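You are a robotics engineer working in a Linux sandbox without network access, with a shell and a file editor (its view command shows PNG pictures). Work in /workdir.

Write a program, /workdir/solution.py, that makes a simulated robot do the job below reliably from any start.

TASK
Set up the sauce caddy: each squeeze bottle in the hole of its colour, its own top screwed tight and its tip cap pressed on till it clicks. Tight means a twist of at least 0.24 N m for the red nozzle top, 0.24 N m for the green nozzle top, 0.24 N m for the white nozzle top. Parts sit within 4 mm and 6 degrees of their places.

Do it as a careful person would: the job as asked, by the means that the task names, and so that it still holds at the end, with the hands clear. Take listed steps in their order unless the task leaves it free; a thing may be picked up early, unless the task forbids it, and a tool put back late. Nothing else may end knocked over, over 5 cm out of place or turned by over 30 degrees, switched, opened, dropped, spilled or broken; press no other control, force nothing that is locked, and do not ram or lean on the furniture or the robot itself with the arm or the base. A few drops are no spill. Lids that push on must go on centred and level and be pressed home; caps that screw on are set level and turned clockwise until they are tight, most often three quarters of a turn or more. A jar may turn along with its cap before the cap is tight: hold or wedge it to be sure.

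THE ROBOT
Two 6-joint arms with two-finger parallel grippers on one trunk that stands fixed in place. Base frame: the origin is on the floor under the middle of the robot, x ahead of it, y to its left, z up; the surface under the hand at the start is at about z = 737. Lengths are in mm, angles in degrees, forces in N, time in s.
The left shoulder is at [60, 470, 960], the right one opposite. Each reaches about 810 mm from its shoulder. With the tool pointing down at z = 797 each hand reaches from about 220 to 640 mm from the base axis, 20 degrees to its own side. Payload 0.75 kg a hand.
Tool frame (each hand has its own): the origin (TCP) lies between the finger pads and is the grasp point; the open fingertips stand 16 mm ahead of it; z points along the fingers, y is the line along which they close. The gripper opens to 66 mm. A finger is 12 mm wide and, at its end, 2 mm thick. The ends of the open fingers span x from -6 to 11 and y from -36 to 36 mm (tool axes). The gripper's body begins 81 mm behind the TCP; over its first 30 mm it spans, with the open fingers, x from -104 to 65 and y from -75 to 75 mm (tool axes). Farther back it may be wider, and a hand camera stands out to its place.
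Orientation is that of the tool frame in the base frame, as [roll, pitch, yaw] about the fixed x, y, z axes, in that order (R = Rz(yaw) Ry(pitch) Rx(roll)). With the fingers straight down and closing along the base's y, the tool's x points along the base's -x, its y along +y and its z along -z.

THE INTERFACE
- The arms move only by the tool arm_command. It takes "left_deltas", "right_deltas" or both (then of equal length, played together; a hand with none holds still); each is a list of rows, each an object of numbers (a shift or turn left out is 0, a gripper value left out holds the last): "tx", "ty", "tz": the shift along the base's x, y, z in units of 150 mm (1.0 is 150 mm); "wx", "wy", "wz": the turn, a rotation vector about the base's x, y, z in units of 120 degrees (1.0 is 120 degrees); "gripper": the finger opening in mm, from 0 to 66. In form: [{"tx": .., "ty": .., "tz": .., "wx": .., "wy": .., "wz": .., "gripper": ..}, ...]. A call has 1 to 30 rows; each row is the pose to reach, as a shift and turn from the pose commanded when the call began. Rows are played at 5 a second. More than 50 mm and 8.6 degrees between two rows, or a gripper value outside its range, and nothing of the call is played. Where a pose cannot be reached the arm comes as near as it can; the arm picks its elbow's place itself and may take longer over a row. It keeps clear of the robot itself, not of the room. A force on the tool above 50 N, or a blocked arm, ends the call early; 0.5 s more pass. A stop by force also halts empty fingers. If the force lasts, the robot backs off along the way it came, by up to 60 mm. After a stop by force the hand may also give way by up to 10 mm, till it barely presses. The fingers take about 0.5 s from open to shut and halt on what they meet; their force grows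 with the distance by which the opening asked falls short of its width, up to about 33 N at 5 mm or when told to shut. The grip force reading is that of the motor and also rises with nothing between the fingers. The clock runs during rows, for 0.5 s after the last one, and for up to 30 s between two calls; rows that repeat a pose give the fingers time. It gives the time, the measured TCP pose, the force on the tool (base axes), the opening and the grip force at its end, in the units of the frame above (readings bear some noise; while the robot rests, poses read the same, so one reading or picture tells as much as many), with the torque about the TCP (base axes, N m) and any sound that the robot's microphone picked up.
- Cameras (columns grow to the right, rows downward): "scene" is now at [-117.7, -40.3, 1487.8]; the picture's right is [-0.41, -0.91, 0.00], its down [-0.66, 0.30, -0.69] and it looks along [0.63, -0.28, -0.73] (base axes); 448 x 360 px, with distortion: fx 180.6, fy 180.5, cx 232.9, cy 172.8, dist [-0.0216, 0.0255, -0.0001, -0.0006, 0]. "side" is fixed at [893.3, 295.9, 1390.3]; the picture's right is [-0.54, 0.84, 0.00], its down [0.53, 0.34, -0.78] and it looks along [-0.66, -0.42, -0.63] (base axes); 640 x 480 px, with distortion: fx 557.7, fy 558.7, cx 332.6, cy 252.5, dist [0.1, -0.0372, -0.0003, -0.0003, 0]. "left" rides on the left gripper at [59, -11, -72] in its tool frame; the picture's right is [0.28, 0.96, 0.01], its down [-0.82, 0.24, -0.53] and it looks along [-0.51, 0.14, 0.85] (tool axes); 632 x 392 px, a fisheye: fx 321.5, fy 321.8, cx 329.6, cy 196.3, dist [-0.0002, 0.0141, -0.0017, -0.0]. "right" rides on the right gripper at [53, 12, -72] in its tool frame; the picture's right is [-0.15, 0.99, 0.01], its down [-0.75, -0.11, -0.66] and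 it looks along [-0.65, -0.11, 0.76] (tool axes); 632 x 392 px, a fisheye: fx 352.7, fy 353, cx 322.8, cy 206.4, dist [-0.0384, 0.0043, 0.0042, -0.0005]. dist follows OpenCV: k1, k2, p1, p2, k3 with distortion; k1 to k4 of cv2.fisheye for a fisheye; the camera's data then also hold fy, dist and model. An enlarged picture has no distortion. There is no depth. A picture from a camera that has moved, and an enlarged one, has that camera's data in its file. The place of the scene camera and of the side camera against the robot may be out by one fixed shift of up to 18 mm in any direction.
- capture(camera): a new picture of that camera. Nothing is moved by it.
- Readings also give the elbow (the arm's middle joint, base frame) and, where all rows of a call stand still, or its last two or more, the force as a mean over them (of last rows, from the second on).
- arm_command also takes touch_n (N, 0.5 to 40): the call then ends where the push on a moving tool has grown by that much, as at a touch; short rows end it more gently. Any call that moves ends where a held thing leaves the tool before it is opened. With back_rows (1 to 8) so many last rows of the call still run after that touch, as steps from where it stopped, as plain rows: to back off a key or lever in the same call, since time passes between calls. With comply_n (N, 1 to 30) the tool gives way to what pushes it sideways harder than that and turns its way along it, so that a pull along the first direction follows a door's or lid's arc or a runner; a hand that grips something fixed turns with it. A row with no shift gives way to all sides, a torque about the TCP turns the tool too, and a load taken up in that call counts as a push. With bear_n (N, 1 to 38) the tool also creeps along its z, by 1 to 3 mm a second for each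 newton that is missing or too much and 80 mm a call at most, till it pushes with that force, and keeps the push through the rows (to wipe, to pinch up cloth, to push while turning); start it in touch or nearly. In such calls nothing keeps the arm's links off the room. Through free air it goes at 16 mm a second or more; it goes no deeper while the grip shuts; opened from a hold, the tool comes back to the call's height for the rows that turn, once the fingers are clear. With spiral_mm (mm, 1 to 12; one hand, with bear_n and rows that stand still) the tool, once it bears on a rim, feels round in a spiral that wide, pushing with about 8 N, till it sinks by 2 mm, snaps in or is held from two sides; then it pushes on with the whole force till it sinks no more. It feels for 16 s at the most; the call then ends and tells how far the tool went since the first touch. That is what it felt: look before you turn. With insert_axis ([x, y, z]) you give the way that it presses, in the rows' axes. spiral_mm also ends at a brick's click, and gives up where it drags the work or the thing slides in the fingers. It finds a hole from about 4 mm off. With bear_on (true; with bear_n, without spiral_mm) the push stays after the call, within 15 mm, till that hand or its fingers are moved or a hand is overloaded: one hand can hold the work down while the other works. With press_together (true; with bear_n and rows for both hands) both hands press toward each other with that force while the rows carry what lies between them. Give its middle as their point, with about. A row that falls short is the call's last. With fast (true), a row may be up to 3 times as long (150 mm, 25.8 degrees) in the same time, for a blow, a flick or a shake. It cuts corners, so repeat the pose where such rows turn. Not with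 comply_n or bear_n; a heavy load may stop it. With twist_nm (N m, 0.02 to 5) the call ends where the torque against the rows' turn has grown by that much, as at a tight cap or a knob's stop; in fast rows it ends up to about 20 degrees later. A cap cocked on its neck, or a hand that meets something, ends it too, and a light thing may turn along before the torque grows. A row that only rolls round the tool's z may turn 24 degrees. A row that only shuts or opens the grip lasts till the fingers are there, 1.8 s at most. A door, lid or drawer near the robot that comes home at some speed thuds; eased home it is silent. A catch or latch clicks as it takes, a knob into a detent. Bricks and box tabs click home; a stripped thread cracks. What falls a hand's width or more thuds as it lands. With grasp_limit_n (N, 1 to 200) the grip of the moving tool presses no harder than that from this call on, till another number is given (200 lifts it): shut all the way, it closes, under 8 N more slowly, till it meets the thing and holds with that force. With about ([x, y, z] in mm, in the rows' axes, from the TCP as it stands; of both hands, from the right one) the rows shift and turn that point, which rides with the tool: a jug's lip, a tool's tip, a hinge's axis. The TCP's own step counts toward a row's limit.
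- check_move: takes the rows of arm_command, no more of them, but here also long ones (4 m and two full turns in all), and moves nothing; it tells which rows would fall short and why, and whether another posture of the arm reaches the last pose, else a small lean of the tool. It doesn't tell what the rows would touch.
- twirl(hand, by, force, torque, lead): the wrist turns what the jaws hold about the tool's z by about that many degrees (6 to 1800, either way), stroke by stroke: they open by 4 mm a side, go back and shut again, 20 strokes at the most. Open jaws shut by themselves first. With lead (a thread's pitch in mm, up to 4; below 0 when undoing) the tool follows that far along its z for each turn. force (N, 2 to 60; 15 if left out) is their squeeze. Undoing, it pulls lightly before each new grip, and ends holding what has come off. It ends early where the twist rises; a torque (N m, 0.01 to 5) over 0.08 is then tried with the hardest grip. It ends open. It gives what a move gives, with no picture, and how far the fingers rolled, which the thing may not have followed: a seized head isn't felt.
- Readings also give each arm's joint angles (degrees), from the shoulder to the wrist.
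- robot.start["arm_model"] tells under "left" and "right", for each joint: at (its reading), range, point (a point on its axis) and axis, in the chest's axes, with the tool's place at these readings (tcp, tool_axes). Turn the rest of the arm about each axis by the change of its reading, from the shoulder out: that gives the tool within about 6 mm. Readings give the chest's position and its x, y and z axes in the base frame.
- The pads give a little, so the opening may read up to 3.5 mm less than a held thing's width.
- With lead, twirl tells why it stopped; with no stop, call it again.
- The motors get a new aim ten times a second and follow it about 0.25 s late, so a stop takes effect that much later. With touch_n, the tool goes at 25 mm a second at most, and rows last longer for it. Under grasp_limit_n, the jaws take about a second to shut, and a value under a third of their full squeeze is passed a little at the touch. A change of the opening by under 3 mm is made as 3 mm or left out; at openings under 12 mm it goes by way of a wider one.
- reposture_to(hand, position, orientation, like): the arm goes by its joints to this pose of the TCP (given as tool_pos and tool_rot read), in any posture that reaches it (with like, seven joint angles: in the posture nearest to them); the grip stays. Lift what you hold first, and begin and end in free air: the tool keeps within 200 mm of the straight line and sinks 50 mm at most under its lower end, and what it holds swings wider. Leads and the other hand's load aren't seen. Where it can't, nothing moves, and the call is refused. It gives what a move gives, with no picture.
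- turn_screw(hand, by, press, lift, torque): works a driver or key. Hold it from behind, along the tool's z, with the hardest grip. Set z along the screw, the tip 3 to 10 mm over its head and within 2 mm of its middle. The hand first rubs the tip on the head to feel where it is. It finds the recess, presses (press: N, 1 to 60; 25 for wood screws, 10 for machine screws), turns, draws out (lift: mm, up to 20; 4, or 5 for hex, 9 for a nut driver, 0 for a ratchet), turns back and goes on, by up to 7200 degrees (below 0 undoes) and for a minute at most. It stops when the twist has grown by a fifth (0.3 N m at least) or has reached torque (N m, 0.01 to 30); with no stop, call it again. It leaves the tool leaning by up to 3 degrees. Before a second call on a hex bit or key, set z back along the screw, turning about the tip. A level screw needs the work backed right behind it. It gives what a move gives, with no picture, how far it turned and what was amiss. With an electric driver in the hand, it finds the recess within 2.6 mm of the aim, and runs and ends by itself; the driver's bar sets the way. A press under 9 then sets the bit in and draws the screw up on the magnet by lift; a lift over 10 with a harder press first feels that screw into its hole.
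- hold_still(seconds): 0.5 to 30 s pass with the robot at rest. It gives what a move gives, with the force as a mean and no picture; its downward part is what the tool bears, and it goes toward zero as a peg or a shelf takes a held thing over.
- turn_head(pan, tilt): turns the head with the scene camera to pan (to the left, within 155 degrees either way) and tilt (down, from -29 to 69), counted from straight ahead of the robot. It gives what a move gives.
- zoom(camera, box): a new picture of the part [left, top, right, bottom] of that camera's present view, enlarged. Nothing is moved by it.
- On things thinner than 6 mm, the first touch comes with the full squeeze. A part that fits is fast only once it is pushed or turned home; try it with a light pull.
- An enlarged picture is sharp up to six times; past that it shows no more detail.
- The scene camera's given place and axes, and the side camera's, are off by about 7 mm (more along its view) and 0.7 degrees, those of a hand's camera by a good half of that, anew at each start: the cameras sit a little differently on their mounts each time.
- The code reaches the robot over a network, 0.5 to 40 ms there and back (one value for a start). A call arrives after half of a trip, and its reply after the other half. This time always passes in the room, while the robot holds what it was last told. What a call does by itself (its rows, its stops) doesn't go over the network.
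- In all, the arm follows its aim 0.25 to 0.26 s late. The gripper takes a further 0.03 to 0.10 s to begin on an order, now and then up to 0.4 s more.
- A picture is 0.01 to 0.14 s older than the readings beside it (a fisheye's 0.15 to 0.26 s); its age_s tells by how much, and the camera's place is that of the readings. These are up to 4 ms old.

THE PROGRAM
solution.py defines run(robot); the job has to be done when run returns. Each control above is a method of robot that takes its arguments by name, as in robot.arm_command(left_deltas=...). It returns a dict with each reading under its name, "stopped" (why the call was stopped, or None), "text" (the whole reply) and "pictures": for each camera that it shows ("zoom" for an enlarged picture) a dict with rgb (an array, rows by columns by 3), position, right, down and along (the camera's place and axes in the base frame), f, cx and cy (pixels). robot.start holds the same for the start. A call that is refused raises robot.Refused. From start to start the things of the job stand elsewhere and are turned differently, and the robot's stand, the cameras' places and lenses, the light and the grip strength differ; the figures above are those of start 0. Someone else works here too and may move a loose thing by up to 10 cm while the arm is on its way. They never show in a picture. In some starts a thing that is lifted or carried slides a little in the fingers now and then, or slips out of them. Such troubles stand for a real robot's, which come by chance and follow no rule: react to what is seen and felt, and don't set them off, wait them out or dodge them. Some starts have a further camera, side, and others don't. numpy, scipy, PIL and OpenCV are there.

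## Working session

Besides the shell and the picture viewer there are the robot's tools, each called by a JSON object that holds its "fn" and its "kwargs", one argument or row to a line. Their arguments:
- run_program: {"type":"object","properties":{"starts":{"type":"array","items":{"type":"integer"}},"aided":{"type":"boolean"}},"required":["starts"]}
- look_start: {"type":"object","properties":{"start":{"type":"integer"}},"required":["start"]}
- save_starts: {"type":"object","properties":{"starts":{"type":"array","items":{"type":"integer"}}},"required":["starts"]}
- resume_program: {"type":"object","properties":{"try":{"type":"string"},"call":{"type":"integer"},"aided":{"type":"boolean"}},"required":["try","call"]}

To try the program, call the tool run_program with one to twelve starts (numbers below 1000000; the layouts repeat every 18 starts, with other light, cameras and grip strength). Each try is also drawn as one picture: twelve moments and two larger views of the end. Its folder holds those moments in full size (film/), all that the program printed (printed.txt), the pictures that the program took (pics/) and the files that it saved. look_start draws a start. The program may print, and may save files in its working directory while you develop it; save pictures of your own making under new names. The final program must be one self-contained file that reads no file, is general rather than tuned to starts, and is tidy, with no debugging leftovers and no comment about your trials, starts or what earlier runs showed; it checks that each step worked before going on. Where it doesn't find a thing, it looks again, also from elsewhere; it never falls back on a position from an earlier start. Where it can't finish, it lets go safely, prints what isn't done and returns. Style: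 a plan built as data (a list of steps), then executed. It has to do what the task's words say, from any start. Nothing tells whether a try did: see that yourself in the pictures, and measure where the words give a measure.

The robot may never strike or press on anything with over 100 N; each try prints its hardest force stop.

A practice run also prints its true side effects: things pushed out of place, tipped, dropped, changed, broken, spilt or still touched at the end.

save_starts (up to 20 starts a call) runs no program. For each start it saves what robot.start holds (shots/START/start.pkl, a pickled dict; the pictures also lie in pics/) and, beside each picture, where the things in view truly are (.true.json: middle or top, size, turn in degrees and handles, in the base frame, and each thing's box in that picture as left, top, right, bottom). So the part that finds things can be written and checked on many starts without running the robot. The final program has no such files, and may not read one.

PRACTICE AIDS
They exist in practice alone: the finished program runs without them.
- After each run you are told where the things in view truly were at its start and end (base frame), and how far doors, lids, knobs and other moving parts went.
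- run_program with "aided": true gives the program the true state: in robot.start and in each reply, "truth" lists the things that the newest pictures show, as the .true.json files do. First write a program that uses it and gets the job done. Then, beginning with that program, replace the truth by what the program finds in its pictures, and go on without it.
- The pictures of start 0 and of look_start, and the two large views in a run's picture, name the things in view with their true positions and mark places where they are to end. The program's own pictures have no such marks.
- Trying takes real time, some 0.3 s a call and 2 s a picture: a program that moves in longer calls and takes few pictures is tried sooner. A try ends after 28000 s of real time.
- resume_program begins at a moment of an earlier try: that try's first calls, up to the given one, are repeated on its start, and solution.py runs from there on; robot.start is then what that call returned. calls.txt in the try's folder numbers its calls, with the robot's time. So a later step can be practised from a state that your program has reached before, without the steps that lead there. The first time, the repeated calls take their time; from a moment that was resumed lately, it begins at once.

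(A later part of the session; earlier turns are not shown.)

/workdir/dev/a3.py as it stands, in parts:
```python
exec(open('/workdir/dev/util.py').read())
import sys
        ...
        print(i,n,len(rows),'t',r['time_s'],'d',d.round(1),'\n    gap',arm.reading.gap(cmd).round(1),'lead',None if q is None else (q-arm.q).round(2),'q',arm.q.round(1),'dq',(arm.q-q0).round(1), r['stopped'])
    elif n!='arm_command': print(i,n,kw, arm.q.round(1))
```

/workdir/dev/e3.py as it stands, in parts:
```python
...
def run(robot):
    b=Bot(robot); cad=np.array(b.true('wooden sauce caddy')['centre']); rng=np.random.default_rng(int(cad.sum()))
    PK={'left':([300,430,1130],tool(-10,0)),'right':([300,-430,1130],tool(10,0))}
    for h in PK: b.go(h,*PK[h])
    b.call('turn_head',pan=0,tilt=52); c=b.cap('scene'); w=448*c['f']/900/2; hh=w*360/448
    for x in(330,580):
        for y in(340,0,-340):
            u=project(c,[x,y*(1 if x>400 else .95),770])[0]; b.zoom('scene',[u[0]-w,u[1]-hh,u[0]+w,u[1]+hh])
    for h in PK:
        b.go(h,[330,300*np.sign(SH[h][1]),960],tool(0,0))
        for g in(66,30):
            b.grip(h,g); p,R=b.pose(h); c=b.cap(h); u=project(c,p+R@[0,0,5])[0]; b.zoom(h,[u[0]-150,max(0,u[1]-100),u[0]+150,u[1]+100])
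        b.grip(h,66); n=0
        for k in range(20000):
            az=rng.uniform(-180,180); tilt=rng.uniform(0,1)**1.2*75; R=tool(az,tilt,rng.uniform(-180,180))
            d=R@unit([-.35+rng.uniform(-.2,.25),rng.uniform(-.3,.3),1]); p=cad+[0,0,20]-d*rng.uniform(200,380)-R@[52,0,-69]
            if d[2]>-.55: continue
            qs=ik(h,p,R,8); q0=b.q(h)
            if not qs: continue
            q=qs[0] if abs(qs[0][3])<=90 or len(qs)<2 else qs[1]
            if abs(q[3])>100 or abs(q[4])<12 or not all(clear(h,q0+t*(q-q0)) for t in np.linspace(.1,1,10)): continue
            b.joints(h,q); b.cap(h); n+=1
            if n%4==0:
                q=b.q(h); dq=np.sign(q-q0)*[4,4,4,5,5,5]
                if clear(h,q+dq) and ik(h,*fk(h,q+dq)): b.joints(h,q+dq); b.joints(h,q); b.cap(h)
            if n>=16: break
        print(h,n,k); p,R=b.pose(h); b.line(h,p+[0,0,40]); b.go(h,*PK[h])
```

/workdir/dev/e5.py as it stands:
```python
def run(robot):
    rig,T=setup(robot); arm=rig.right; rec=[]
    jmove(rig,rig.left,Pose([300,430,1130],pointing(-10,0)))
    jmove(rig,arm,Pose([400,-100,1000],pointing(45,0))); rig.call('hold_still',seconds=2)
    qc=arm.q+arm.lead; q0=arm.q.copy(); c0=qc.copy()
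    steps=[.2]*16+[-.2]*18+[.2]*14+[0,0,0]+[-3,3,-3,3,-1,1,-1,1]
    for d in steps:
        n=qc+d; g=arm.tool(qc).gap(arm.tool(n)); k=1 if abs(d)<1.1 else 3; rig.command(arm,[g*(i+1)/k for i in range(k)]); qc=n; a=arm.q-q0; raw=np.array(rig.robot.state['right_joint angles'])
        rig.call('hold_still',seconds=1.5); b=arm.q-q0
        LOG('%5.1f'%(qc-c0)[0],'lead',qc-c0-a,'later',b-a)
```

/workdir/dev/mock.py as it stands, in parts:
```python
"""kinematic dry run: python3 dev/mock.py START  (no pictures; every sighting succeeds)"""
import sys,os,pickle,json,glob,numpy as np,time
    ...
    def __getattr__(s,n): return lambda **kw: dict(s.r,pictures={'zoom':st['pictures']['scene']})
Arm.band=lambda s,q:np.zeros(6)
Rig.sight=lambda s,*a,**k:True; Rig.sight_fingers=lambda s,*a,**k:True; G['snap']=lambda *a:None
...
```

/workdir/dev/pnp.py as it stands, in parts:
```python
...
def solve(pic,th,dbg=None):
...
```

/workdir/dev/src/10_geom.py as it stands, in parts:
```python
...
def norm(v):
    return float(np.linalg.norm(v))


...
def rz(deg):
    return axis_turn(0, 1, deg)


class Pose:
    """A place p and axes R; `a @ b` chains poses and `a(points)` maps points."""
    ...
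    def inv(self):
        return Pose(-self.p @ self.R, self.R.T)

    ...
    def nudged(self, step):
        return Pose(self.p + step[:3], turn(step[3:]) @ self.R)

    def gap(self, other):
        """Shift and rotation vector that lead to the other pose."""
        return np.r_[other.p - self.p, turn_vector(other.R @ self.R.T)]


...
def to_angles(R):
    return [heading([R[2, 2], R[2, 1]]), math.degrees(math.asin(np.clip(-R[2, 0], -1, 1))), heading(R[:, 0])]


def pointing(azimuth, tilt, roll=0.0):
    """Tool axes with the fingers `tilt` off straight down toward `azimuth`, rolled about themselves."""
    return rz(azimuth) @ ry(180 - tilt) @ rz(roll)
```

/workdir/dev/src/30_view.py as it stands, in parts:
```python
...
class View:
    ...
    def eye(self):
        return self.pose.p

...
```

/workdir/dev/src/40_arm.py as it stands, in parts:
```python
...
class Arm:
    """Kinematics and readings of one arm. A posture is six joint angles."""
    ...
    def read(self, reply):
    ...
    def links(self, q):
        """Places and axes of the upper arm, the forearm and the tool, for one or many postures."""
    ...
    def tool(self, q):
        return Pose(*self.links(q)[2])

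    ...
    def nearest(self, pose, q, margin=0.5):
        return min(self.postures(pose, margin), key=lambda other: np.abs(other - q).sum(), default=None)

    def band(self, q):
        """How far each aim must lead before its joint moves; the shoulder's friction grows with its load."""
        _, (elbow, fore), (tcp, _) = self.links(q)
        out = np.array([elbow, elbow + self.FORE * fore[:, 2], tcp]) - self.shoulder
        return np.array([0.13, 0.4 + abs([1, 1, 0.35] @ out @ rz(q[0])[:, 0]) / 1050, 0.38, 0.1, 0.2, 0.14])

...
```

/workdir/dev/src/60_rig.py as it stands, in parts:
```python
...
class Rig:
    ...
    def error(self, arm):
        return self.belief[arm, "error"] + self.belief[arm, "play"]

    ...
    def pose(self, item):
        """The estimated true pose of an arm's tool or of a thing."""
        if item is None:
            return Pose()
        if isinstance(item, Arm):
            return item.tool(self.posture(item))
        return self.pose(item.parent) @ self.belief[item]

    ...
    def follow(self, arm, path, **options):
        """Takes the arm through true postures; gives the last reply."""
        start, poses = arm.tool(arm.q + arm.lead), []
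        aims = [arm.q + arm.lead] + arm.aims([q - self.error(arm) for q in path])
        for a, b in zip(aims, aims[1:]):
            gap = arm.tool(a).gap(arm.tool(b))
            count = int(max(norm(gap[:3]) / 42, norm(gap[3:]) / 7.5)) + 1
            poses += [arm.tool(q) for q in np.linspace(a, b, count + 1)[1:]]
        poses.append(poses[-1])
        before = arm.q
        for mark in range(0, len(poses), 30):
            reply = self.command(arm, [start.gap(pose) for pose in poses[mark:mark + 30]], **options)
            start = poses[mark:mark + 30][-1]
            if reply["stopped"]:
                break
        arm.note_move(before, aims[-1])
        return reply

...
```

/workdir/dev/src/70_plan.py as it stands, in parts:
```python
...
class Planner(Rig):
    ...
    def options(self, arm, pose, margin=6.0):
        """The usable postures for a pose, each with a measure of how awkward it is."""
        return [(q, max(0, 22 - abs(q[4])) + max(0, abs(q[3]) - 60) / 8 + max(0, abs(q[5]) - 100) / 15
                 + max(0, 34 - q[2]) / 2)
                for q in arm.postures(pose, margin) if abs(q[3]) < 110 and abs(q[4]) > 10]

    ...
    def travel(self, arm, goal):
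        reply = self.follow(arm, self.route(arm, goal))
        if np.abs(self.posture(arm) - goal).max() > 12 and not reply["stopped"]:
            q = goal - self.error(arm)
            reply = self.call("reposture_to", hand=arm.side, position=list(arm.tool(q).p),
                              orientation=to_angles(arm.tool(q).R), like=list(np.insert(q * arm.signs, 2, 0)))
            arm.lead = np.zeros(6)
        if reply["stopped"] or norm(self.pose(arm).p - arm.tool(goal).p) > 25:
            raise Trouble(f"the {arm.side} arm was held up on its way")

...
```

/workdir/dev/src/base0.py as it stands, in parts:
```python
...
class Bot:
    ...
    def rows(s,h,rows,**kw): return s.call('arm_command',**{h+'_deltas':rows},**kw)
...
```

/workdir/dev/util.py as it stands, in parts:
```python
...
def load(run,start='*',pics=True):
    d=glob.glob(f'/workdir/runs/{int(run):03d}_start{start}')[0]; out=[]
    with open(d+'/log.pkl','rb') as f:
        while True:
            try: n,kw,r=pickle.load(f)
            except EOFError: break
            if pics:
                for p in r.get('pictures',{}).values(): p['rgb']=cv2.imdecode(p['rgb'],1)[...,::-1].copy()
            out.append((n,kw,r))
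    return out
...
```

```bash
cd /workdir && cat > dev/a4.py <<'EOF'
exec(open('/workdir/dev/util.py').read())
import sys
data=[]
for d in sorted(glob.glob('/workdir/runs/*')):
    if not os.path.exists(d+'/log.pkl'): continue
    run,s=os.path.basename(d).split('_start'); 
    try: L=load(run,s)
    except Exception as e: print(d,e); continue
    for h in('left','right'):
        try: arm=Arm(h,L[0][2])
        except Exception as e: print(d,e); continue
        P0=arm.reading; D=Pose(); seq=[(Pose(),arm.q.copy(),np.zeros(6))]; 
        for i,(n,kw,r) in enumerate(L[1:],1):
            if n in('zoom','capture'): continue
            if n not in('arm_command','hold_still','turn_head') or r.get('stopped') or 'out of reach' in r['text']: break
            q0=arm.q.copy(); arm.read(r); rows=kw.get(h+'_deltas')
            if rows:
                dd=np.array([rows[-1].get(k,0) for k in('tx','ty','tz','wx','wy','wz')])*np.repeat([150,120],3)
                D=D.nudged(dd)
                if np.abs(dd).max()>0: seq.append((D,arm.q.copy(),arm.q-q0))
        print(d,h,len(seq),P0.p,to_angles(P0.R)); data.append((d,h,arm,P0,seq))
pickle.dump([(d,h,(P0.p,P0.R),[((D.p,D.R),q,dq) for D,q,dq in seq]) for d,h,arm,P0,seq in data],open('/workdir/dev/sag.pkl','wb'))
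for d,h,arm,P0,seq in data:
    if len(seq)<4: continue
    # assume the first command is straight down
    R0=pointing(0,0)
    print(d,h)
    for D,q,dq in seq[:14]:
        c=Pose(P0.p+D.p+[0,0,6],D.R@R0); qc=arm.nearest(c,q,0)
        print('  ',q.round(0),None if qc is None else (qc-q).round(2),np.sign(dq))
EOF
python3 dev/a4.py | head -150
```

```text
/workdir/runs/003_start0 left 2 [351.6  43.6 975. ] [179.2, -0.5, 179.9]
/workdir/runs/003_start0 right 90 [ 437.2 -343.1 1060.6] [-179.9, -0.6, -179.9]
/workdir/runs/004_start0 left 2 [351.6  43.6 975. ] [179.2, -0.5, 179.9]
/workdir/runs/004_start0 right 26 [ 437.2 -343.1 1060.6] [-179.9, -0.6, -179.9]
/workdir/runs/005_start0 left 13 [351.6  43.6 975. ] [179.2, -0.5, 179.9]
/workdir/runs/005_start0 right 24 [ 437.2 -343.1 1060.6] [-179.9, -0.6, -179.9]
/workdir/runs/005_start1 left 16 [ 280.8   74.3 1056.8] [179.3, -0.4, 180.0]
/workdir/runs/005_start1 right 2 [ 266.  -115.5 1065.4] [-179.4, -0.4, 180.0]
/workdir/runs/005_start2 left 32 [325.  140.2 989.1] [179.4, -0.5, 180.0]
/workdir/runs/005_start2 right 34 [ 315.4 -161.2 1052.5] [-179.4, -0.5, 180.0]
/workdir/runs/005_start3 left 6 [ 332.   124.3 1045.6] [179.3, -0.4, 179.9]
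/workdir/runs/005_start3 right 2 [ 322.2 -147.3 1040.7] [-179.4, -0.5, -180.0]
/workdir/runs/006_start0 left 133 [351.6  43.6 975. ] [179.2, -0.5, 179.9]
/workdir/runs/006_start0 right 136 [ 437.2 -343.1 1060.6] [-179.9, -0.6, -179.9]
/workdir/runs/006_start1 left 135 [ 280.8   74.3 1056.8] [179.3, -0.4, 180.0]
/workdir/runs/006_start1 right 137 [ 266.  -115.5 1065.4] [-179.4, -0.4, 180.0]
/workdir/runs/007_start0 left 1 [351.6  43.6 975. ] [179.2, -0.5, 179.9]
/workdir/runs/007_start0 right 58 [ 437.2 -343.1 1060.6] [-179.9, -0.6, -179.9]
/workdir/runs/008_start0 left 2 [351.6  43.6 975. ] [179.2, -0.5, 179.9]
/workdir/runs/008_start0 right 58 [ 437.2 -343.1 1060.6] [-179.9, -0.6, -179.9]
/workdir/runs/009_start0 left 3 [351.6  43.6 975. ] [179.2, -0.5, 179.9]
/workdir/runs/009_start0 right 2 [ 437.2 -343.1 1060.6] [-179.9, -0.6, -179.9]
/workdir/runs/010_start0 left 6 [351.6  43.6 975. ] [179.2, -0.5, 179.9]
/workdir/runs/010_start0 right 2 [ 437.2 -343.1 1060.6] [-179.9, -0.6, -179.9]
/workdir/runs/003_start0 right
   [19.  8. 80.  0. 93. 18.] [ 0.04 -0.46 -0.53 -0.08  0.26  0.12] [0. 0. 0. 0. 0. 0.]
   [56. 27. 63.  0. 91.  7.] [ 0.31 -0.04 -0.74 -0.23 -0.31  0.15] [ 1.  1. -1.  1. -1. -1.]
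   [57. 30. 77. -0. 72.  7.] [ 0.11  0.38 -0.57 -0.16  0.24  0.3 ] [ 1.  1.  1. -1. -1. -1.]
   [57. 31. 77. -0. 72.  7.] [-0.13  0.4  -0.86  0.01  0.98  0.07] [ 1.  1. -1. -1.  1.  1.]
   [57. 31. 77.  0. 73.  6.] [-0.07  0.25 -1.14 -0.19  1.02  0.29] [-1.  1. -1.  1.  1. -1.]
   [57. 31. 76. -0. 74.  7.] [ 0.04  0.05 -0.94 -0.2   0.4   0.12] [-1.  1. -1. -1.  1.  1.]
   [57. 31. 76. -0. 74.  7.] [-0.07  0.16 -1.13 -0.16  0.47  0.01] [ 1.  1. -1. -1. -1.  1.]
   [57. 31. 76. -0. 74.  7.] [-0.17  0.18 -1.11 -0.16  0.46 -0.09] [ 1.  1. -1.  1.  1.  1.]
   [56. 31. 76. -0. 74.  7.] [-0.19  0.05 -0.92 -0.17  0.41 -0.2 ] [-1.  1. -1.  1.  1.  1.]
   [56. 31. 76. -0. 74.  7.] [-0.18  0.12 -1.05 -0.17  0.45 -0.29] [-1.  1. -1. -1.  1. -1.]
   [56. 31. 76. -0. 74.  7.] [-0.28  0.23 -1.24 -0.17  0.53 -0.39] [0. 0. 0. 0. 0. 0.]
   [56. 31. 76. -0. 74.  7.] [-0.18  0.12 -1.05 -0.17  0.45 -0.29] [0. 0. 0. 0. 0. 0.]
   [56. 31. 76. -0. 74.  7.] [-0.09  0.01 -0.86 -0.17  0.37 -0.2 ] [0. 0. 0. 0. 0. 0.]
   [56. 31. 76. -0. 74.  7.] [ 0.01 -0.1  -0.68 -0.17  0.31 -0.1 ] [ 1. -1.  1. -1. -1.  1.]
/workdir/runs/004_start0 right
   [19.  8. 80.  0. 93. 18.] [ 0.04 -0.46 -0.53 -0.08  0.26  0.12] [0. 0. 0. 0. 0. 0.]
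   [ 16. -18.  95.   0. 103.  -4.] [ 0.22 -1.28  0.13 -0.18  0.26  0.29] [-1. -1.  1.  1.  1. -1.]
   [ 16. -18. 129.   0.  68.  -4.] [ 0.09  0.8  -0.08 -0.21 -0.42  0.41] [ 1.  1.  1.  1. -1. -1.]
   [ -4.  -4. 122.   0.  63.  -4.] [ 0.21  0.68 -1.49 -0.46  0.31  0.73] [-1.  1. -1. -1. -1. -1.]
   [ -4.   2. 125.  -0.  53.  -4.] [ 0.19  0.49 -0.35 -0.5   0.07  0.86] [ 1.  1.  1. -1. -1.  1.]
   [ -4.  -4. 119.  -0.  66.  -4.] [ 0.32 -1.22 -1.31 -0.36  0.58  0.67] [-1. -1. -1. -1.  1.  1.]
   [ -7. -30. 148.   7.  32. -12.] [-0.03 -0.87 -0.08 -0.42 -0.13  0.75] [-1. -1.  1.  1. -1. -1.]
   [ -8. -13. 158.  53.   6. -59.] [-0.27  0.64 -0.07 -2.67 -0.54  2.89] [-1.  1.  1.  1. -1. -1.]
   [ -9. -31. 148.   8.  34. -14.] [ 0.56 -0.73 -1.15 -1.56  0.49  2.18] [-1. -1. -1. -1.  1.  1.]
   [ -1. -17. 132.  -0.  64. -13.] [ 0.32  0.47 -0.78 -0.29  0.32  0.31] [ 1.  1. -1. -1.  1.  1.]
   [ -0.  -4. 141.   0.  42. -14.] [ 0.35  0.7  -0.2  -0.56  0.04  0.79] [ 1.  1.  1.  1. -1. -1.]
   [ -0. -16. 131.  -0.  67. -13.] [ 0.19 -0.8  -0.73 -0.22  0.04  0.2 ] [ 1. -1. -1. -1.  1.  1.]
   [  -5.  -12.  128.    2.   65. -109.] [ 0.39 -0.11 -0.38 -0.54 -0.58  0.83] [-1.  1. -1.  1. -1. -1.]
   [  -3.   -0.  136.    0.   43. -107.] [ 0.42  0.22  0.46 -0.99 -1.    1.42] [ 1.  1.  1. -1. -1.  1.]
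/workdir/runs/005_start0 left
   [-56.  35.  55.   0.  91. -56.] [ 0.   -0.92  0.44 -0.01 -0.51 -0.12] [0. 0. 0. 0. 0. 0.]
   [ -9. -19.  95.  -1. 104.   1.] [-0.2  -1.37  1.47  0.51 -0.71 -0.05] [ 1. -1.  1. -1.  1.  1.]
   [-33.  -6. 115.   1.  70. -32.] [-0.33  0.87  0.49  0.23 -1.22 -0.77] [-1.  1.  1.  1. -1. -1.]
   [ -45.    5.  113.  -54.   22. -122.] [ 0.14  0.45  0.08 -4.53 -0.58  4.51] [-1.  1. -1. -1. -1. -1.]
   [ -51.   46.   42.   -5.   65. -102.] [-0.11 -0.37  0.07 -0.5  -0.61  0.49] [-1.  1. -1.  1.  1.  1.]
   [ -40.   59.   24.  -36.   81. -131.] [ 0.31 -1.72  3.21 -1.32 -1.97  1.32] [ 1.  1. -1. -1.  1. -1.]
   [ -68.   36.   46.   17.   64. -123.] [-0.06 -3.43  2.04 -0.06 -1.65  0.05] [-1. -1.  1.  1. -1.  1.]
   [ -72.   32.   50.   22.   59. -117.] [ 0.09 -2.82  0.97 -0.54 -1.18  0.55] [-1. -1.  1.  1. -1.  1.]
   [ -68.   33.   47.   18.   64. -122.] [ 0.26 -0.33  0.52 -0.11 -0.93 -0.48] [ 1.  1. -1. -1.  1. -1.]
   [-75.  39.  58.  42.  67. -10.] [-0.36 -0.12  0.81  1.1  -0.39 -0.97] [-1.  1.  1.  1.  1.  1.]
   [-54.  22.  92.  10.  33. 124.] [ 0.09 -2.41  1.62  0.64 -2.47 -0.93] [ 1. -1.  1. -1. -1.  1.]
   [-54.  20.  88.   9.  39. 125.] [ 0.05 -2.45  0.76  0.39 -1.93 -0.72] [ 1. -1. -1. -1.  1.  1.]
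   [-12. -16.  89.   2. 110.  -1.] [-0.02 -1.76  1.65  0.3  -0.7  -0.54] [ 1. -1.  1. -1.  1. -1.]
/workdir/runs/005_start0 right
   [19.  8. 80.  0. 93. 18.] [ 0.04 -0.46 -0.53 -0.08  0.26  0.12] [0. 0. 0. 0. 0. 0.]
   [  9. -20.  96.   0. 103.  -1.] [ 0.19 -1.18  0.1  -0.23  0.36  0.07] [-1. -1.  1.  1.  1. -1.]
   [ 33.  -6. 116.  -1.  70.  33.] [ 0.09  0.85 -0.45 -0.01  0.03  0.38] [ 1.  1.  1. -1. -1.  1.]
   [51. 15. 95. -7. 64. -9.] [ 0.22  0.52 -1.45 -0.28  0.08 -0.01] [ 1.  1. -1. -1. -1. -1.]
   [ 65.  50.  35. -28.  98. 129.] [-0.02 -0.43 -0.6   0.11  0.01  0.22] [ 1.  1. -1. -1.  1.  1.]
   [ 48.  29.  54. -10.  88. 153.] [-0.29 -2.87  0.22  0.44 -0.68  0.35] [-1. -1.  1.  1. -1.  1.]
   [ 47.  25.  77.  -9.  75. 111.] [-0.34 -2.39 -0.08  0.47 -0.27 -0.51] [-1. -1.  1.  1. -1. -1.]
   [ 43.  21.  81.  -4.  70. 106.] [-0.52 -2.29 -0.12  0.69 -0.25 -0.72] [-1. -1.  1.  1. -1. -1.]
   [ 46.  22.  79.  -9.  74. 110.] [-0.03  0.16 -1.02  0.26  0.19 -0.  ] [ 1.  1. -1. -1.  1.  1.]
   [ 74.  21.  91. -37.  60. 123.] [-0.17 -2.32 -0.07  0.24 -0.6  -0.32] [ 1. -1.  1. -1. -1.  1.]
   [18. 13. 81. 23. 84. 10.] [-0.2  -1.73 -1.24  0.2   0.85 -0.46] [-1. -1. -1.  1.  1. -1.]
   [ 76.  36.  59. -38.  98.  33.] [ 0.15  0.11 -1.27 -0.41  0.62  0.06] [ 1.  1. -1. -1.  1.  1.]
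   [ 54.  24.  70.  -9.  85. 138.] [-0.32 -2.67  0.26  0.52 -0.47 -0.01] [-1. -1.  1.  1. -1.  1.]
   [ 50.  20.  74.  -4.  81. 143.] [-0.3  -2.64  0.35  0.39 -0.89  0.14] [-1. -1.  1.  1. -1.  1.]
/workdir/runs/005_start1 left
   [-61.  20.  64.  -0.  98. -61.] [-0.03 -0.55 -0.31  0.06 -0.02 -0.03] [0. 0. 0. 0. 0. 0.]
   [ -9. -19.  96.  -1. 104.   1.] [-0.01 -1.52  0.59  0.34 -0.06  0.13] [ 1. -1.  1. -1.  1.  1.]
   [-33.  -7. 116.   0.  70. -32.] [-0.25  1.21 -0.32  0.51 -0.57 -0.72] [-1.  1.  1.  1. -1. -1.]
   [ -24.   36.   47.  -28.   68. -139.] [ 0.34  0.09 -0.79 -1.11 -0.42  0.26] [ 1.  1. -1. -1. -1. -1.]
   [ -37.   -4.  118.  -28.   23. -167.] [-0.21 -1.3   0.28 -2.31 -1.25  1.9 ] [-1. -1.  1. -1. -1. -1.]
   [-32.  22.  82. -14.  48.  20.] [-0.16  0.12 -0.88  0.69 -0.26 -0.36] [ 1.  1. -1.  1.  1.  1.]
   [-31.  26.  78. -11.  50.  50.] [-0.1   0.16 -0.7   0.61 -0.82 -0.52] [ 1.  1. -1.  1.  1.  1.]
   [-38.  31.  60.  -8.  82. -28.] [-0.45  0.31 -1.36  0.43  0.33 -0.8 ] [-1.  1. -1.  1.  1. -1.]
   [-42.  35.  56.  -3.  88. -33.] [-0.25  0.05 -0.88  0.37  0.09 -0.11] [-1.  1. -1.  1.  1. -1.]
   [-38.  33.  59.  -7.  83. -29.] [ 0.21 -2.68  0.61 -0.05 -0.75  0.43] [ 1. -1.  1. -1. -1.  1.]
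   [-26.  24.  74. -33.  64.  28.] [-0.17 -2.39  0.15  0.18 -0.57 -0.03] [ 1. -1.  1. -1. -1.  1.]
   [-31.  40.  37.  -9.  96. -38.] [-0.29 -0.14 -0.57  0.27 -0.13 -0.37] [-1.  1. -1.  1.  1. -1.]
   [-36.  28.  72. -12.  71.  18.] [-0.32 -2.31 -0.07  0.3  -0.46 -0.21] [-1. -1.  1. -1. -1.  1.]
   [-66.  43.  39.  29.  95. -86.] [-0.17  0.49 -1.83  0.23  0.93 -0.06] [-1.  1. -1.  1.  1. -1.]
/workdir/runs/005_start2 left
   [-51.  14.  85.  -0.  82. -51.] [-0.03 -0.77 -0.06  0.07 -0.04 -0.08] [0. 0. 0. 0. 0. 0.]
   [ -9. -19.  96.  -1. 104.   0.] [ 0.49 -1.49  0.7   0.12  0.06  0.47] [ 1. -1.  1. -1.  1.  1.]
   [-32.  -7. 116.   0.  70. -32.] [-0.24  0.63 -0.18  0.45 -0.1  -0.66] [-1.  1.  1.  1. -1. -1.]
   [ -22.   -9.  129.  -81.   31. -145.] [-0.04 -1.8   1.02 -2.61 -0.78  1.63] [ 1. -1.  1. -1. -1. -1.]
   [ -21.  -10.  130.  -86.   28. -152.] [ 0.2  -1.55  0.74 -2.5  -0.25  2.25] [ 1. -1.  1. -1. -1. -1.]
   [-26.  26.  69. -37.  75.  -7.] [-0.25 -0.17 -0.74  0.35  0.25  0.4 ] [-1.  1. -1.  1.  1.  1.]
   [-29.  43.  42. -13.  94.  72.] [-0.36 -0.92  0.59  0.4  -0.88  0.35] [-1.  1. -1.  1.  1.  1.]
   [-46.  15. 104.  40.  26.  76.] [-0.3  -2.18  0.5   1.72 -0.78 -1.65] [-1. -1.  1.  1. -1.  1.]
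   [-41.  40.  24.   4. 114.  42.] [ 0.16 -1.75  2.16  0.27 -1.4  -0.18] [ 1.  1. -1. -1.  1. -1.]
   [-51.  37.  51.   4.  87. -38.] [-0.18 -2.6   0.45  0.05 -0.54 -0.32] [-1. -1.  1.  1. -1. -1.]
   [ -36.   40.   36.  -13.   97. -154.] [ 0.42 -0.61 -0.06 -0.65 -0.33 -0.04] [ 1.  1. -1. -1.  1. -1.]
   [-37.  50.  26.  -3. 101.  43.] [-0.43 -2.49  2.34  0.64 -1.82  0.36] [-1.  1. -1.  1.  1.  1.]
   [-38.  50.  30.   2.  96. 132.] [-0.14 -3.03  2.95 -0.03 -2.14  0.2 ] [-1.  1.  1.  1. -1.  1.]
   [-58.  17.  93.  27.  50. -50.] [-0.24 -2.07  0.1   0.53 -0.1  -1.01] [-1. -1.  1.  1. -1. -1.]
/workdir/runs/005_start2 right
   [50.  9. 81.  0. 92. 50.] [ 0.01 -0.58 -0.37 -0.01  0.09  0.06] [0. 0. 0. 0. 0. 0.]
   [  9. -19.  97.   1. 103.  -1.] [ 0.3  -1.18 -0.29 -0.2   0.44  0.16] [-1. -1.  1.  1.  1. -1.]
   [ 33.  -6. 115.  -1.  71.  33.] [ 0.28  0.11  0.23 -0.09 -0.43  0.15] [ 1.  1.  1. -1. -1.  1.]
   [47. 41. 46.  8. 79. 43.] [ 0.03 -0.32 -0.65  0.33  0.08 -0.08] [ 1.  1. -1.  1.  1.  1.]
   [  51.   41.   33.   -6.   86. -134.] [ 0.23 -3.32  1.29 -0.09 -1.17  0.11] [ 1.  1. -1. -1.  1. -1.]
   [ 31.  24.  78.  37.  56. -87.] [ 0.1  -2.64  0.47  0.05 -0.86  0.76] [-1. -1.  1.  1. -1.  1.]
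   [ 46.  45.  32.  10.  82. -64.] [ 0.43 -0.42 -0.61 -0.58 -0.15  0.83] [ 1.  1. -1. -1.  1.  1.]
   [ 50.  49.  29.   4.  87. -59.] [ 0.2  -0.34 -0.98 -0.25  0.02  0.39] [ 1.  1. -1. -1.  1.  1.]
   [ 46.  48.  31.   9.  83. -64.] [-0.13 -3.25  0.83  0.01 -0.95 -0.03] [-1. -1.  1.  1. -1. -1.]
   [33. 20. 88. 42. 44. 45.] [-0.13 -2.14 -0.24 -0.06 -0.03  0.01] [-1. -1.  1.  1. -1.  1.]
   [  35.   38.   45.   26.   76. -133.] [ 0.21 -0.41 -0.37  0.2  -0.44 -0.36] [ 1.  1. -1. -1.  1. -1.]
   [  35.   41.   39.   23.   80. -162.] [ 0.19 -1.01  0.63  0.25 -0.77 -0.23] [ 1.  1. -1. -1.  1. -1.]
   [  46.   37.   65.   -3.   48. -149.] [ 0.06 -3.15  0.8  -0.03 -0.99  0.13] [ 1. -1.  1. -1. -1.  1.]
   [  39.   29.   67.   23.   44. -125.] [-0.07 -2.95  0.41  0.18 -0.78  0.07] [-1. -1.  1.  1. -1.  1.]
/workdir/runs/005_start3 left
   [-52.  17.  70.   0.  94. -52.] [ 0.02 -0.6  -0.26 -0.05 -0.02 -0.09] [0. 0. 0. 0. 0. 0.]
   [ -9. -19.  96.  -1. 104.   1.] [ 0.24 -1.25  0.7   0.15 -0.12  0.39] [ 1. -1.  1. -1.  1.  1.]
   [-32.  -6. 116.   0.  70. -32.] [-0.16  0.75 -0.14  0.36 -0.47 -0.6 ] [-1.  1.  1.  1. -1. -1.]
   [ -36.   26.   89.  -48.   32. -116.] [ 0.18 -0.2  -0.51 -1.41 -0.2   1.22] [-1.  1. -1. -1. -1. -1.]
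   [-32.  20.  84. -24.  54.  60.] [ 0.04 -2.29 -0.23  0.59 -0.38 -0.15] [ 1. -1. -1.  1.  1.  1.]
   [-32.  18.  84. -18.  58. 104.] [-0.13 -2.56  0.71  0.29 -1.03 -0.15] [ 1. -1. -1.  1.  1.  1.]
/workdir/runs/006_start0 left
   [-56.  35.  55.   0.  91. -56.] [ 0.   -0.92  0.44 -0.01 -0.51 -0.12] [0. 0. 0. 0. 0. 0.]
   [ -9. -20.  96.  -1. 105.   1.] [-0.01 -1.51  1.63  0.38 -0.97  0.29] [ 1. -1.  1. -1.  1.  1.]
   [-33.  -4. 115.   1.  70. -33.] [-0.    0.64  0.84  0.19 -1.39 -0.36] [-1.  1.  1.  1. -1. -1.]
   [-32.  -4. 114.  -1.  70. -32.] [ 0.19 -1.18 -0.06 -0.07 -0.7   0.08] [ 1. -1. -1. -1.  1.  1.]
   [-32.  -4. 115.   0.  69. -32.] [-0.13  0.74  0.42  0.32 -0.84 -0.22] [-1.  1.  1.  1. -1. -1.]
   [-32.  -4. 114.   0.  70. -32.] [-0.14  0.53 -0.26  0.24 -0.63  0.19] [-1.  1. -1.  1.  1.  1.]
   [-32.  -5. 114.  -0.  70. -32.] [-0.14 -0.99  0.58 -0.04 -1.03 -0.19] [-1. -1. -1. -1. -1.  1.]
   [-32.  -4. 115.  -0.  70. -32.] [-0.11  0.77  0.42  0.13 -0.78 -0.41] [-1.  1.  1. -1. -1. -1.]
   [-32.  -5. 115.  -0.  70. -32.] [-0.23 -0.75  0.25  0.52 -0.24 -0.44] [ 1. -1.  1.  1.  1.  1.]
   [-32.  -5. 115.   0.  70. -32.] [-0.27  0.56 -0.13  0.3  -0.73 -0.58] [-1.  1. -1.  1.  1. -1.]
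   [-32.  -5. 115.   0.  70. -32.] [-0.28 -1.09  0.7  -0.17 -1.19 -0.3 ] [-1. -1.  1. -1. -1. -1.]
   [-32.  -5. 115.   0.  70. -32.] [-0.19 -1.01  0.73 -0.2  -1.26 -0.13] [-1. -1.  1. -1. -1. -1.]
   [-32.  -5. 115.  -0.  70. -32.] [ 0.02  0.51  0.65  0.12 -0.95 -0.25] [ 1. -1.  1. -1. -1.  1.]
   [-32.  -6. 116.   0.  70. -32.] [ 0.07 -1.09  0.66  0.34 -0.49 -0.14] [ 1. -1.  1.  1.  1.  1.]
```

```bash
cd /workdir && cat > dev/a5.py <<'EOF'
exec(open('/workdir/dev/util.py').read())
data=pickle.load(open('/workdir/dev/sag.pkl','rb'))
st=pickle.load(open('/workdir/shots/0/start.pkl','rb')); A={h:Arm(h,st) for h in('left','right')}
R0=pointing(0,0)
def basis(arm,q):
    (s,up),(e,fo),(t,to)=arm.links(q); ax=up[:,1]
    def tq(pt,at,axis): return np.cross(pt-at,-Z)@axis
    w=e+300*fo[:,2]; hand=w+110*to[:,2]
    g1=[tq(e,s,ax),tq(w,s,ax),tq(hand,s,ax)]
    g2=[tq(w,e,ax),tq(hand,e,ax)]
    g3=tq(hand,w,fo[:,2]); g4=tq(hand,w,(fo@rz(q[3]))[:,1])
    return g1,g2,g3,g4
rows=[];key={}
for d,h,(p0,_),seq in data:
    if len(seq)<5: continue
    k=key.setdefault((d.split('start')[1],h),len(key)); arm=A[h]
    for (Dp,DR),q,dq in seq[1:]:
        if abs(q[4])<25 or q[2]<35: continue
        qc=arm.nearest(Pose(p0+Dp+[0,0,6],DR@R0),q,0)
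        if qc is None: continue
        T=arm.tool(q); J=np.array([T.gap(arm.tool(q+.01*e)) for e in np.eye(6)]).T/.01; Ji=np.linalg.inv(J)
        rows.append((k,q,qc-q,dq,Ji[:,:3],Ji[:,3:]@DR,basis(arm,q)))
K=len(key); M=[];b=[];J_=[]
for k,q,lead,dq,Jp,Jr,(g1,g2,g3,g4) in rows:
    for j in range(6):
        if abs(dq[j])<2.5: continue
        r=np.zeros(6*K+20); r[6*k:6*k+3]=-Jp[j]; r[6*k+3:6*k+6]=-Jr[j]; o=6*K; s=np.sign(dq[j]); r[o+j]=s
        if j==1: r[o+6]=g1[0]/1000; r[o+7]=g1[2]/1000; r[o+8]=s*abs(g1[0]+g1[1]+.35*g1[2])/1000
        if j==2: r[o+9]=g2[1]/1000; r[o+10]=s*abs(g2[1])/1000
        if j==3: r[o+11]=g3/100
        if j==4: r[o+12]=g4/100
        M.append(r); b.append(lead[j]); J_.append(j)
M=np.array(M);b=np.array(b);J_=np.array(J_)
reg=np.r_[np.tile([.01]*3+[.1]*3,K),[.01]*20]
x=np.linalg.solve(M.T@M+np.diag(reg**2),M.T@b); res=b-M@x
for (s,h),k in key.items(): print(s,h,x[6*k:6*k+6])
print('band',x[6*K:6*K+6],'q1 g',x[6*K+6:6*K+9],'q2',x[6*K+9:6*K+11],'q3,q4',x[6*K+11:6*K+13])
print([ (int((J_==j).sum()),round(res[J_==j].std(),2)) for j in range(6)])
EOF
python3 dev/a5.py
```

```text
0 right [-0.27 -0.3   1.11  0.22 -0.41  0.17]
0 left [ 0.49 -0.6   6.54 -0.44 -0.31 -0.05]
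1 left [-0.15  1.19  3.43 -0.33 -0.13  0.03]
2 left [ 0.66 -0.19  2.46 -0.32 -0.16 -0.04]
2 right [ 0.7  -0.33  0.79  0.18 -0.13 -0.01]
3 left [-0.2  -0.67  2.66 -0.32 -0.25 -0.22]
1 right [-0.11 -1.15  2.14  0.32 -0.24  0.03]
band [0.16 0.68 0.32 0.13 0.24 0.23] q1 g [-1.27 -2.3   0.6 ] q2 [-1.33  0.44] q3,q4 [-0.34 -0.11]
[(128, np.float64(0.19)), (133, np.float64(0.19)), (159, np.float64(0.27)), (98, np.float64(0.17)), (160, np.float64(0.23)), (155, np.float64(0.28))]
```

```bash
cd /workdir && python3 - <<'EOF'
import re
p='dev/src/40_arm.py'; s=open(p).read()
a=s.index('    def band(self, q):'); 
s=s[:a]+'''    def softness(self, q):
        """How far gravity pulls each joint off its aim, and how far the aim must lead to overcome friction."""
        (_, upper), (elbow, fore), (tcp, tool) = self.links(q)
        near, wrist, hand = (np.array([elbow, elbow + self.FORE * fore[:, 2], tcp - 90 * tool[:, 2]])
                             - self.shoulder) @ rz(q[0])[:, 0]
        lever = np.cross(tool[:, 2], -Z) @ fore
        droop = [0, (1.27 * near + 2.3 * hand) / 1000, 1.33 * (hand - near) / 1000, 0.37 * lever[2],
                 0.12 * lever @ rz(q[3])[:, 1], 0]
        return np.array(droop), np.array([0.13, 0.4 + abs(near + wrist + 0.35 * hand) / 1050, 0.38, 0.1, 0.2, 0.14])

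    @property
    def aim(self):
        return self.q + self.lead - self.softness(self.q)[0]

    def aims(self, path):
        """What to tell the motors so that the joints follow a path in spite of gravity and friction."""
        aims, last, lead = [self.aim], self.q, self.lead
        for q in path:
            droop, band = self.softness(q)
            ahead = np.where(np.abs(q - last) > 0.04, band * np.sign(q - last), lead)
            if len(aims) == 1 and np.abs(ahead - lead).max() > 0.5:
                aims.append(aims[0] + ahead - lead)
            aims.append(q + ahead - droop)
            last, lead = q, ahead
        return aims

    def note_move(self, before, aim):
        """Keeps track of the leads: a joint that went the way it was led is at the edge of its band."""
        droop, band = self.softness(self.q)
        lead = aim + droop - self.q
        self.lead = np.where((self.q - before) * np.sign(lead) > 0.15, band * np.sign(lead), np.clip(lead, -band, band))
'''
open(p,'w').write(s)
p='dev/src/60_rig.py'; s=open(p).read()
s=s.replace('''        start, poses = arm.tool(arm.q + arm.lead), []
        aims = [arm.q + arm.lead] + arm.aims([q - self.error(arm) for q in path])
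''','''        aims = arm.aims([q - self.error(arm) for q in path])
        start, poses = arm.tool(aims[0]), []
''')
open(p,'w').write(s)
p='dev/mock.py'; s=open(p).read()
s=s.replace("Arm.band=lambda s,q:np.zeros(6)","Arm.softness=lambda s,q:(np.zeros(6),np.zeros(6))")
open(p,'w').write(s)
p='dev/src/70_plan.py'; s=open(p).read()
s=s.replace('''        if reply["stopped"] or norm(self.pose(arm).p - arm.tool(goal).p) > 25:
''','''        if not reply["stopped"] and 5 < norm(self.pose(arm).p - arm.tool(goal).p) < 50:
            reply = self.follow(arm, [goal])
        if reply["stopped"] or norm(self.pose(arm).p - arm.tool(goal).p) > 25:
''')
s=s.replace("+ max(0, 34 - q[2]) / 2)","+ max(0, 42 - q[2]) / 2)")
open(p,'w').write(s)
EOF
dev/build.sh dev/xlib.py dev/e6.py && python3 dev/mock.py 0
```

```text
1101 solution.py
done 0.7s
```

{"fn": "run_program", "kwargs": {
  "starts": [0],
  "aided": true
}}

```text
start 0: the program ran to its end; ended at 164 s after 97 calls; force stops 0; side effects: sauce green is still touched; sauce green top is still touched; picture: runs/011_start0/film.png
truly, at the start (base frame, mm): wooden sauce caddy middle [468.0, -115.0, 780.0], turned -99.0 degrees; red squeeze bottle middle [530.0, 109.0, 813.0], turned -104.0 degrees; green squeeze bottle middle [370.0, 162.0, 813.0], turned -96.0 degrees; white squeeze bottle middle [612.0, 82.0, 813.0], turned 138.0 degrees; red nozzle top middle [350.0, -72.0, 770.0], turned -143.0 degrees; red tip cap middle [408.0, -294.0, 754.0], turned 54.0 degrees; green nozzle top middle [391.0, -493.0, 770.0], turned -129.0 degrees; green tip cap middle [321.0, -468.0, 754.0], turned 103.0 degrees; white nozzle top middle [266.0, -218.0, 770.0], turned 95.0 degrees; white tip cap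 middle [297.0, -342.0, 754.0], turned 141.0 degrees; yellow drying board middle [415.0, -99.0, 742.0], turned -104.0 degrees; sauce caddy leaflet middle [680.0, -240.0, 869.0], turned -104.0 degrees
truly, at the end (base frame, mm): wooden sauce caddy middle [468.0, -115.0, 780.0], turned -99.0 degrees; red squeeze bottle middle [530.0, 109.0, 813.0], turned -104.0 degrees; green squeeze bottle middle [330.0, 19.0, 813.0], turned -95.0 degrees; white squeeze bottle middle [612.0, 82.0, 813.0], turned 138.0 degrees; red nozzle top middle [350.0, -72.0, 770.0], turned -143.0 degrees; green nozzle top middle [310.0, 72.0, 847.0], turned 142.0 degrees; green tip cap middle [322.0, -468.0, 753.0], turned 16.0 degrees; white nozzle top middle [266.0, -218.0, 770.0], turned 95.0 degrees; white tip cap middle [298.0, -341.0, 753.0], turned 53.0 degrees; yellow drying board middle [415.0, -99.0, 742.0], turned -104.0 degrees; sauce caddy leaflet middle [680.0, -240.0, 869.0], turned -104.0 degrees
```

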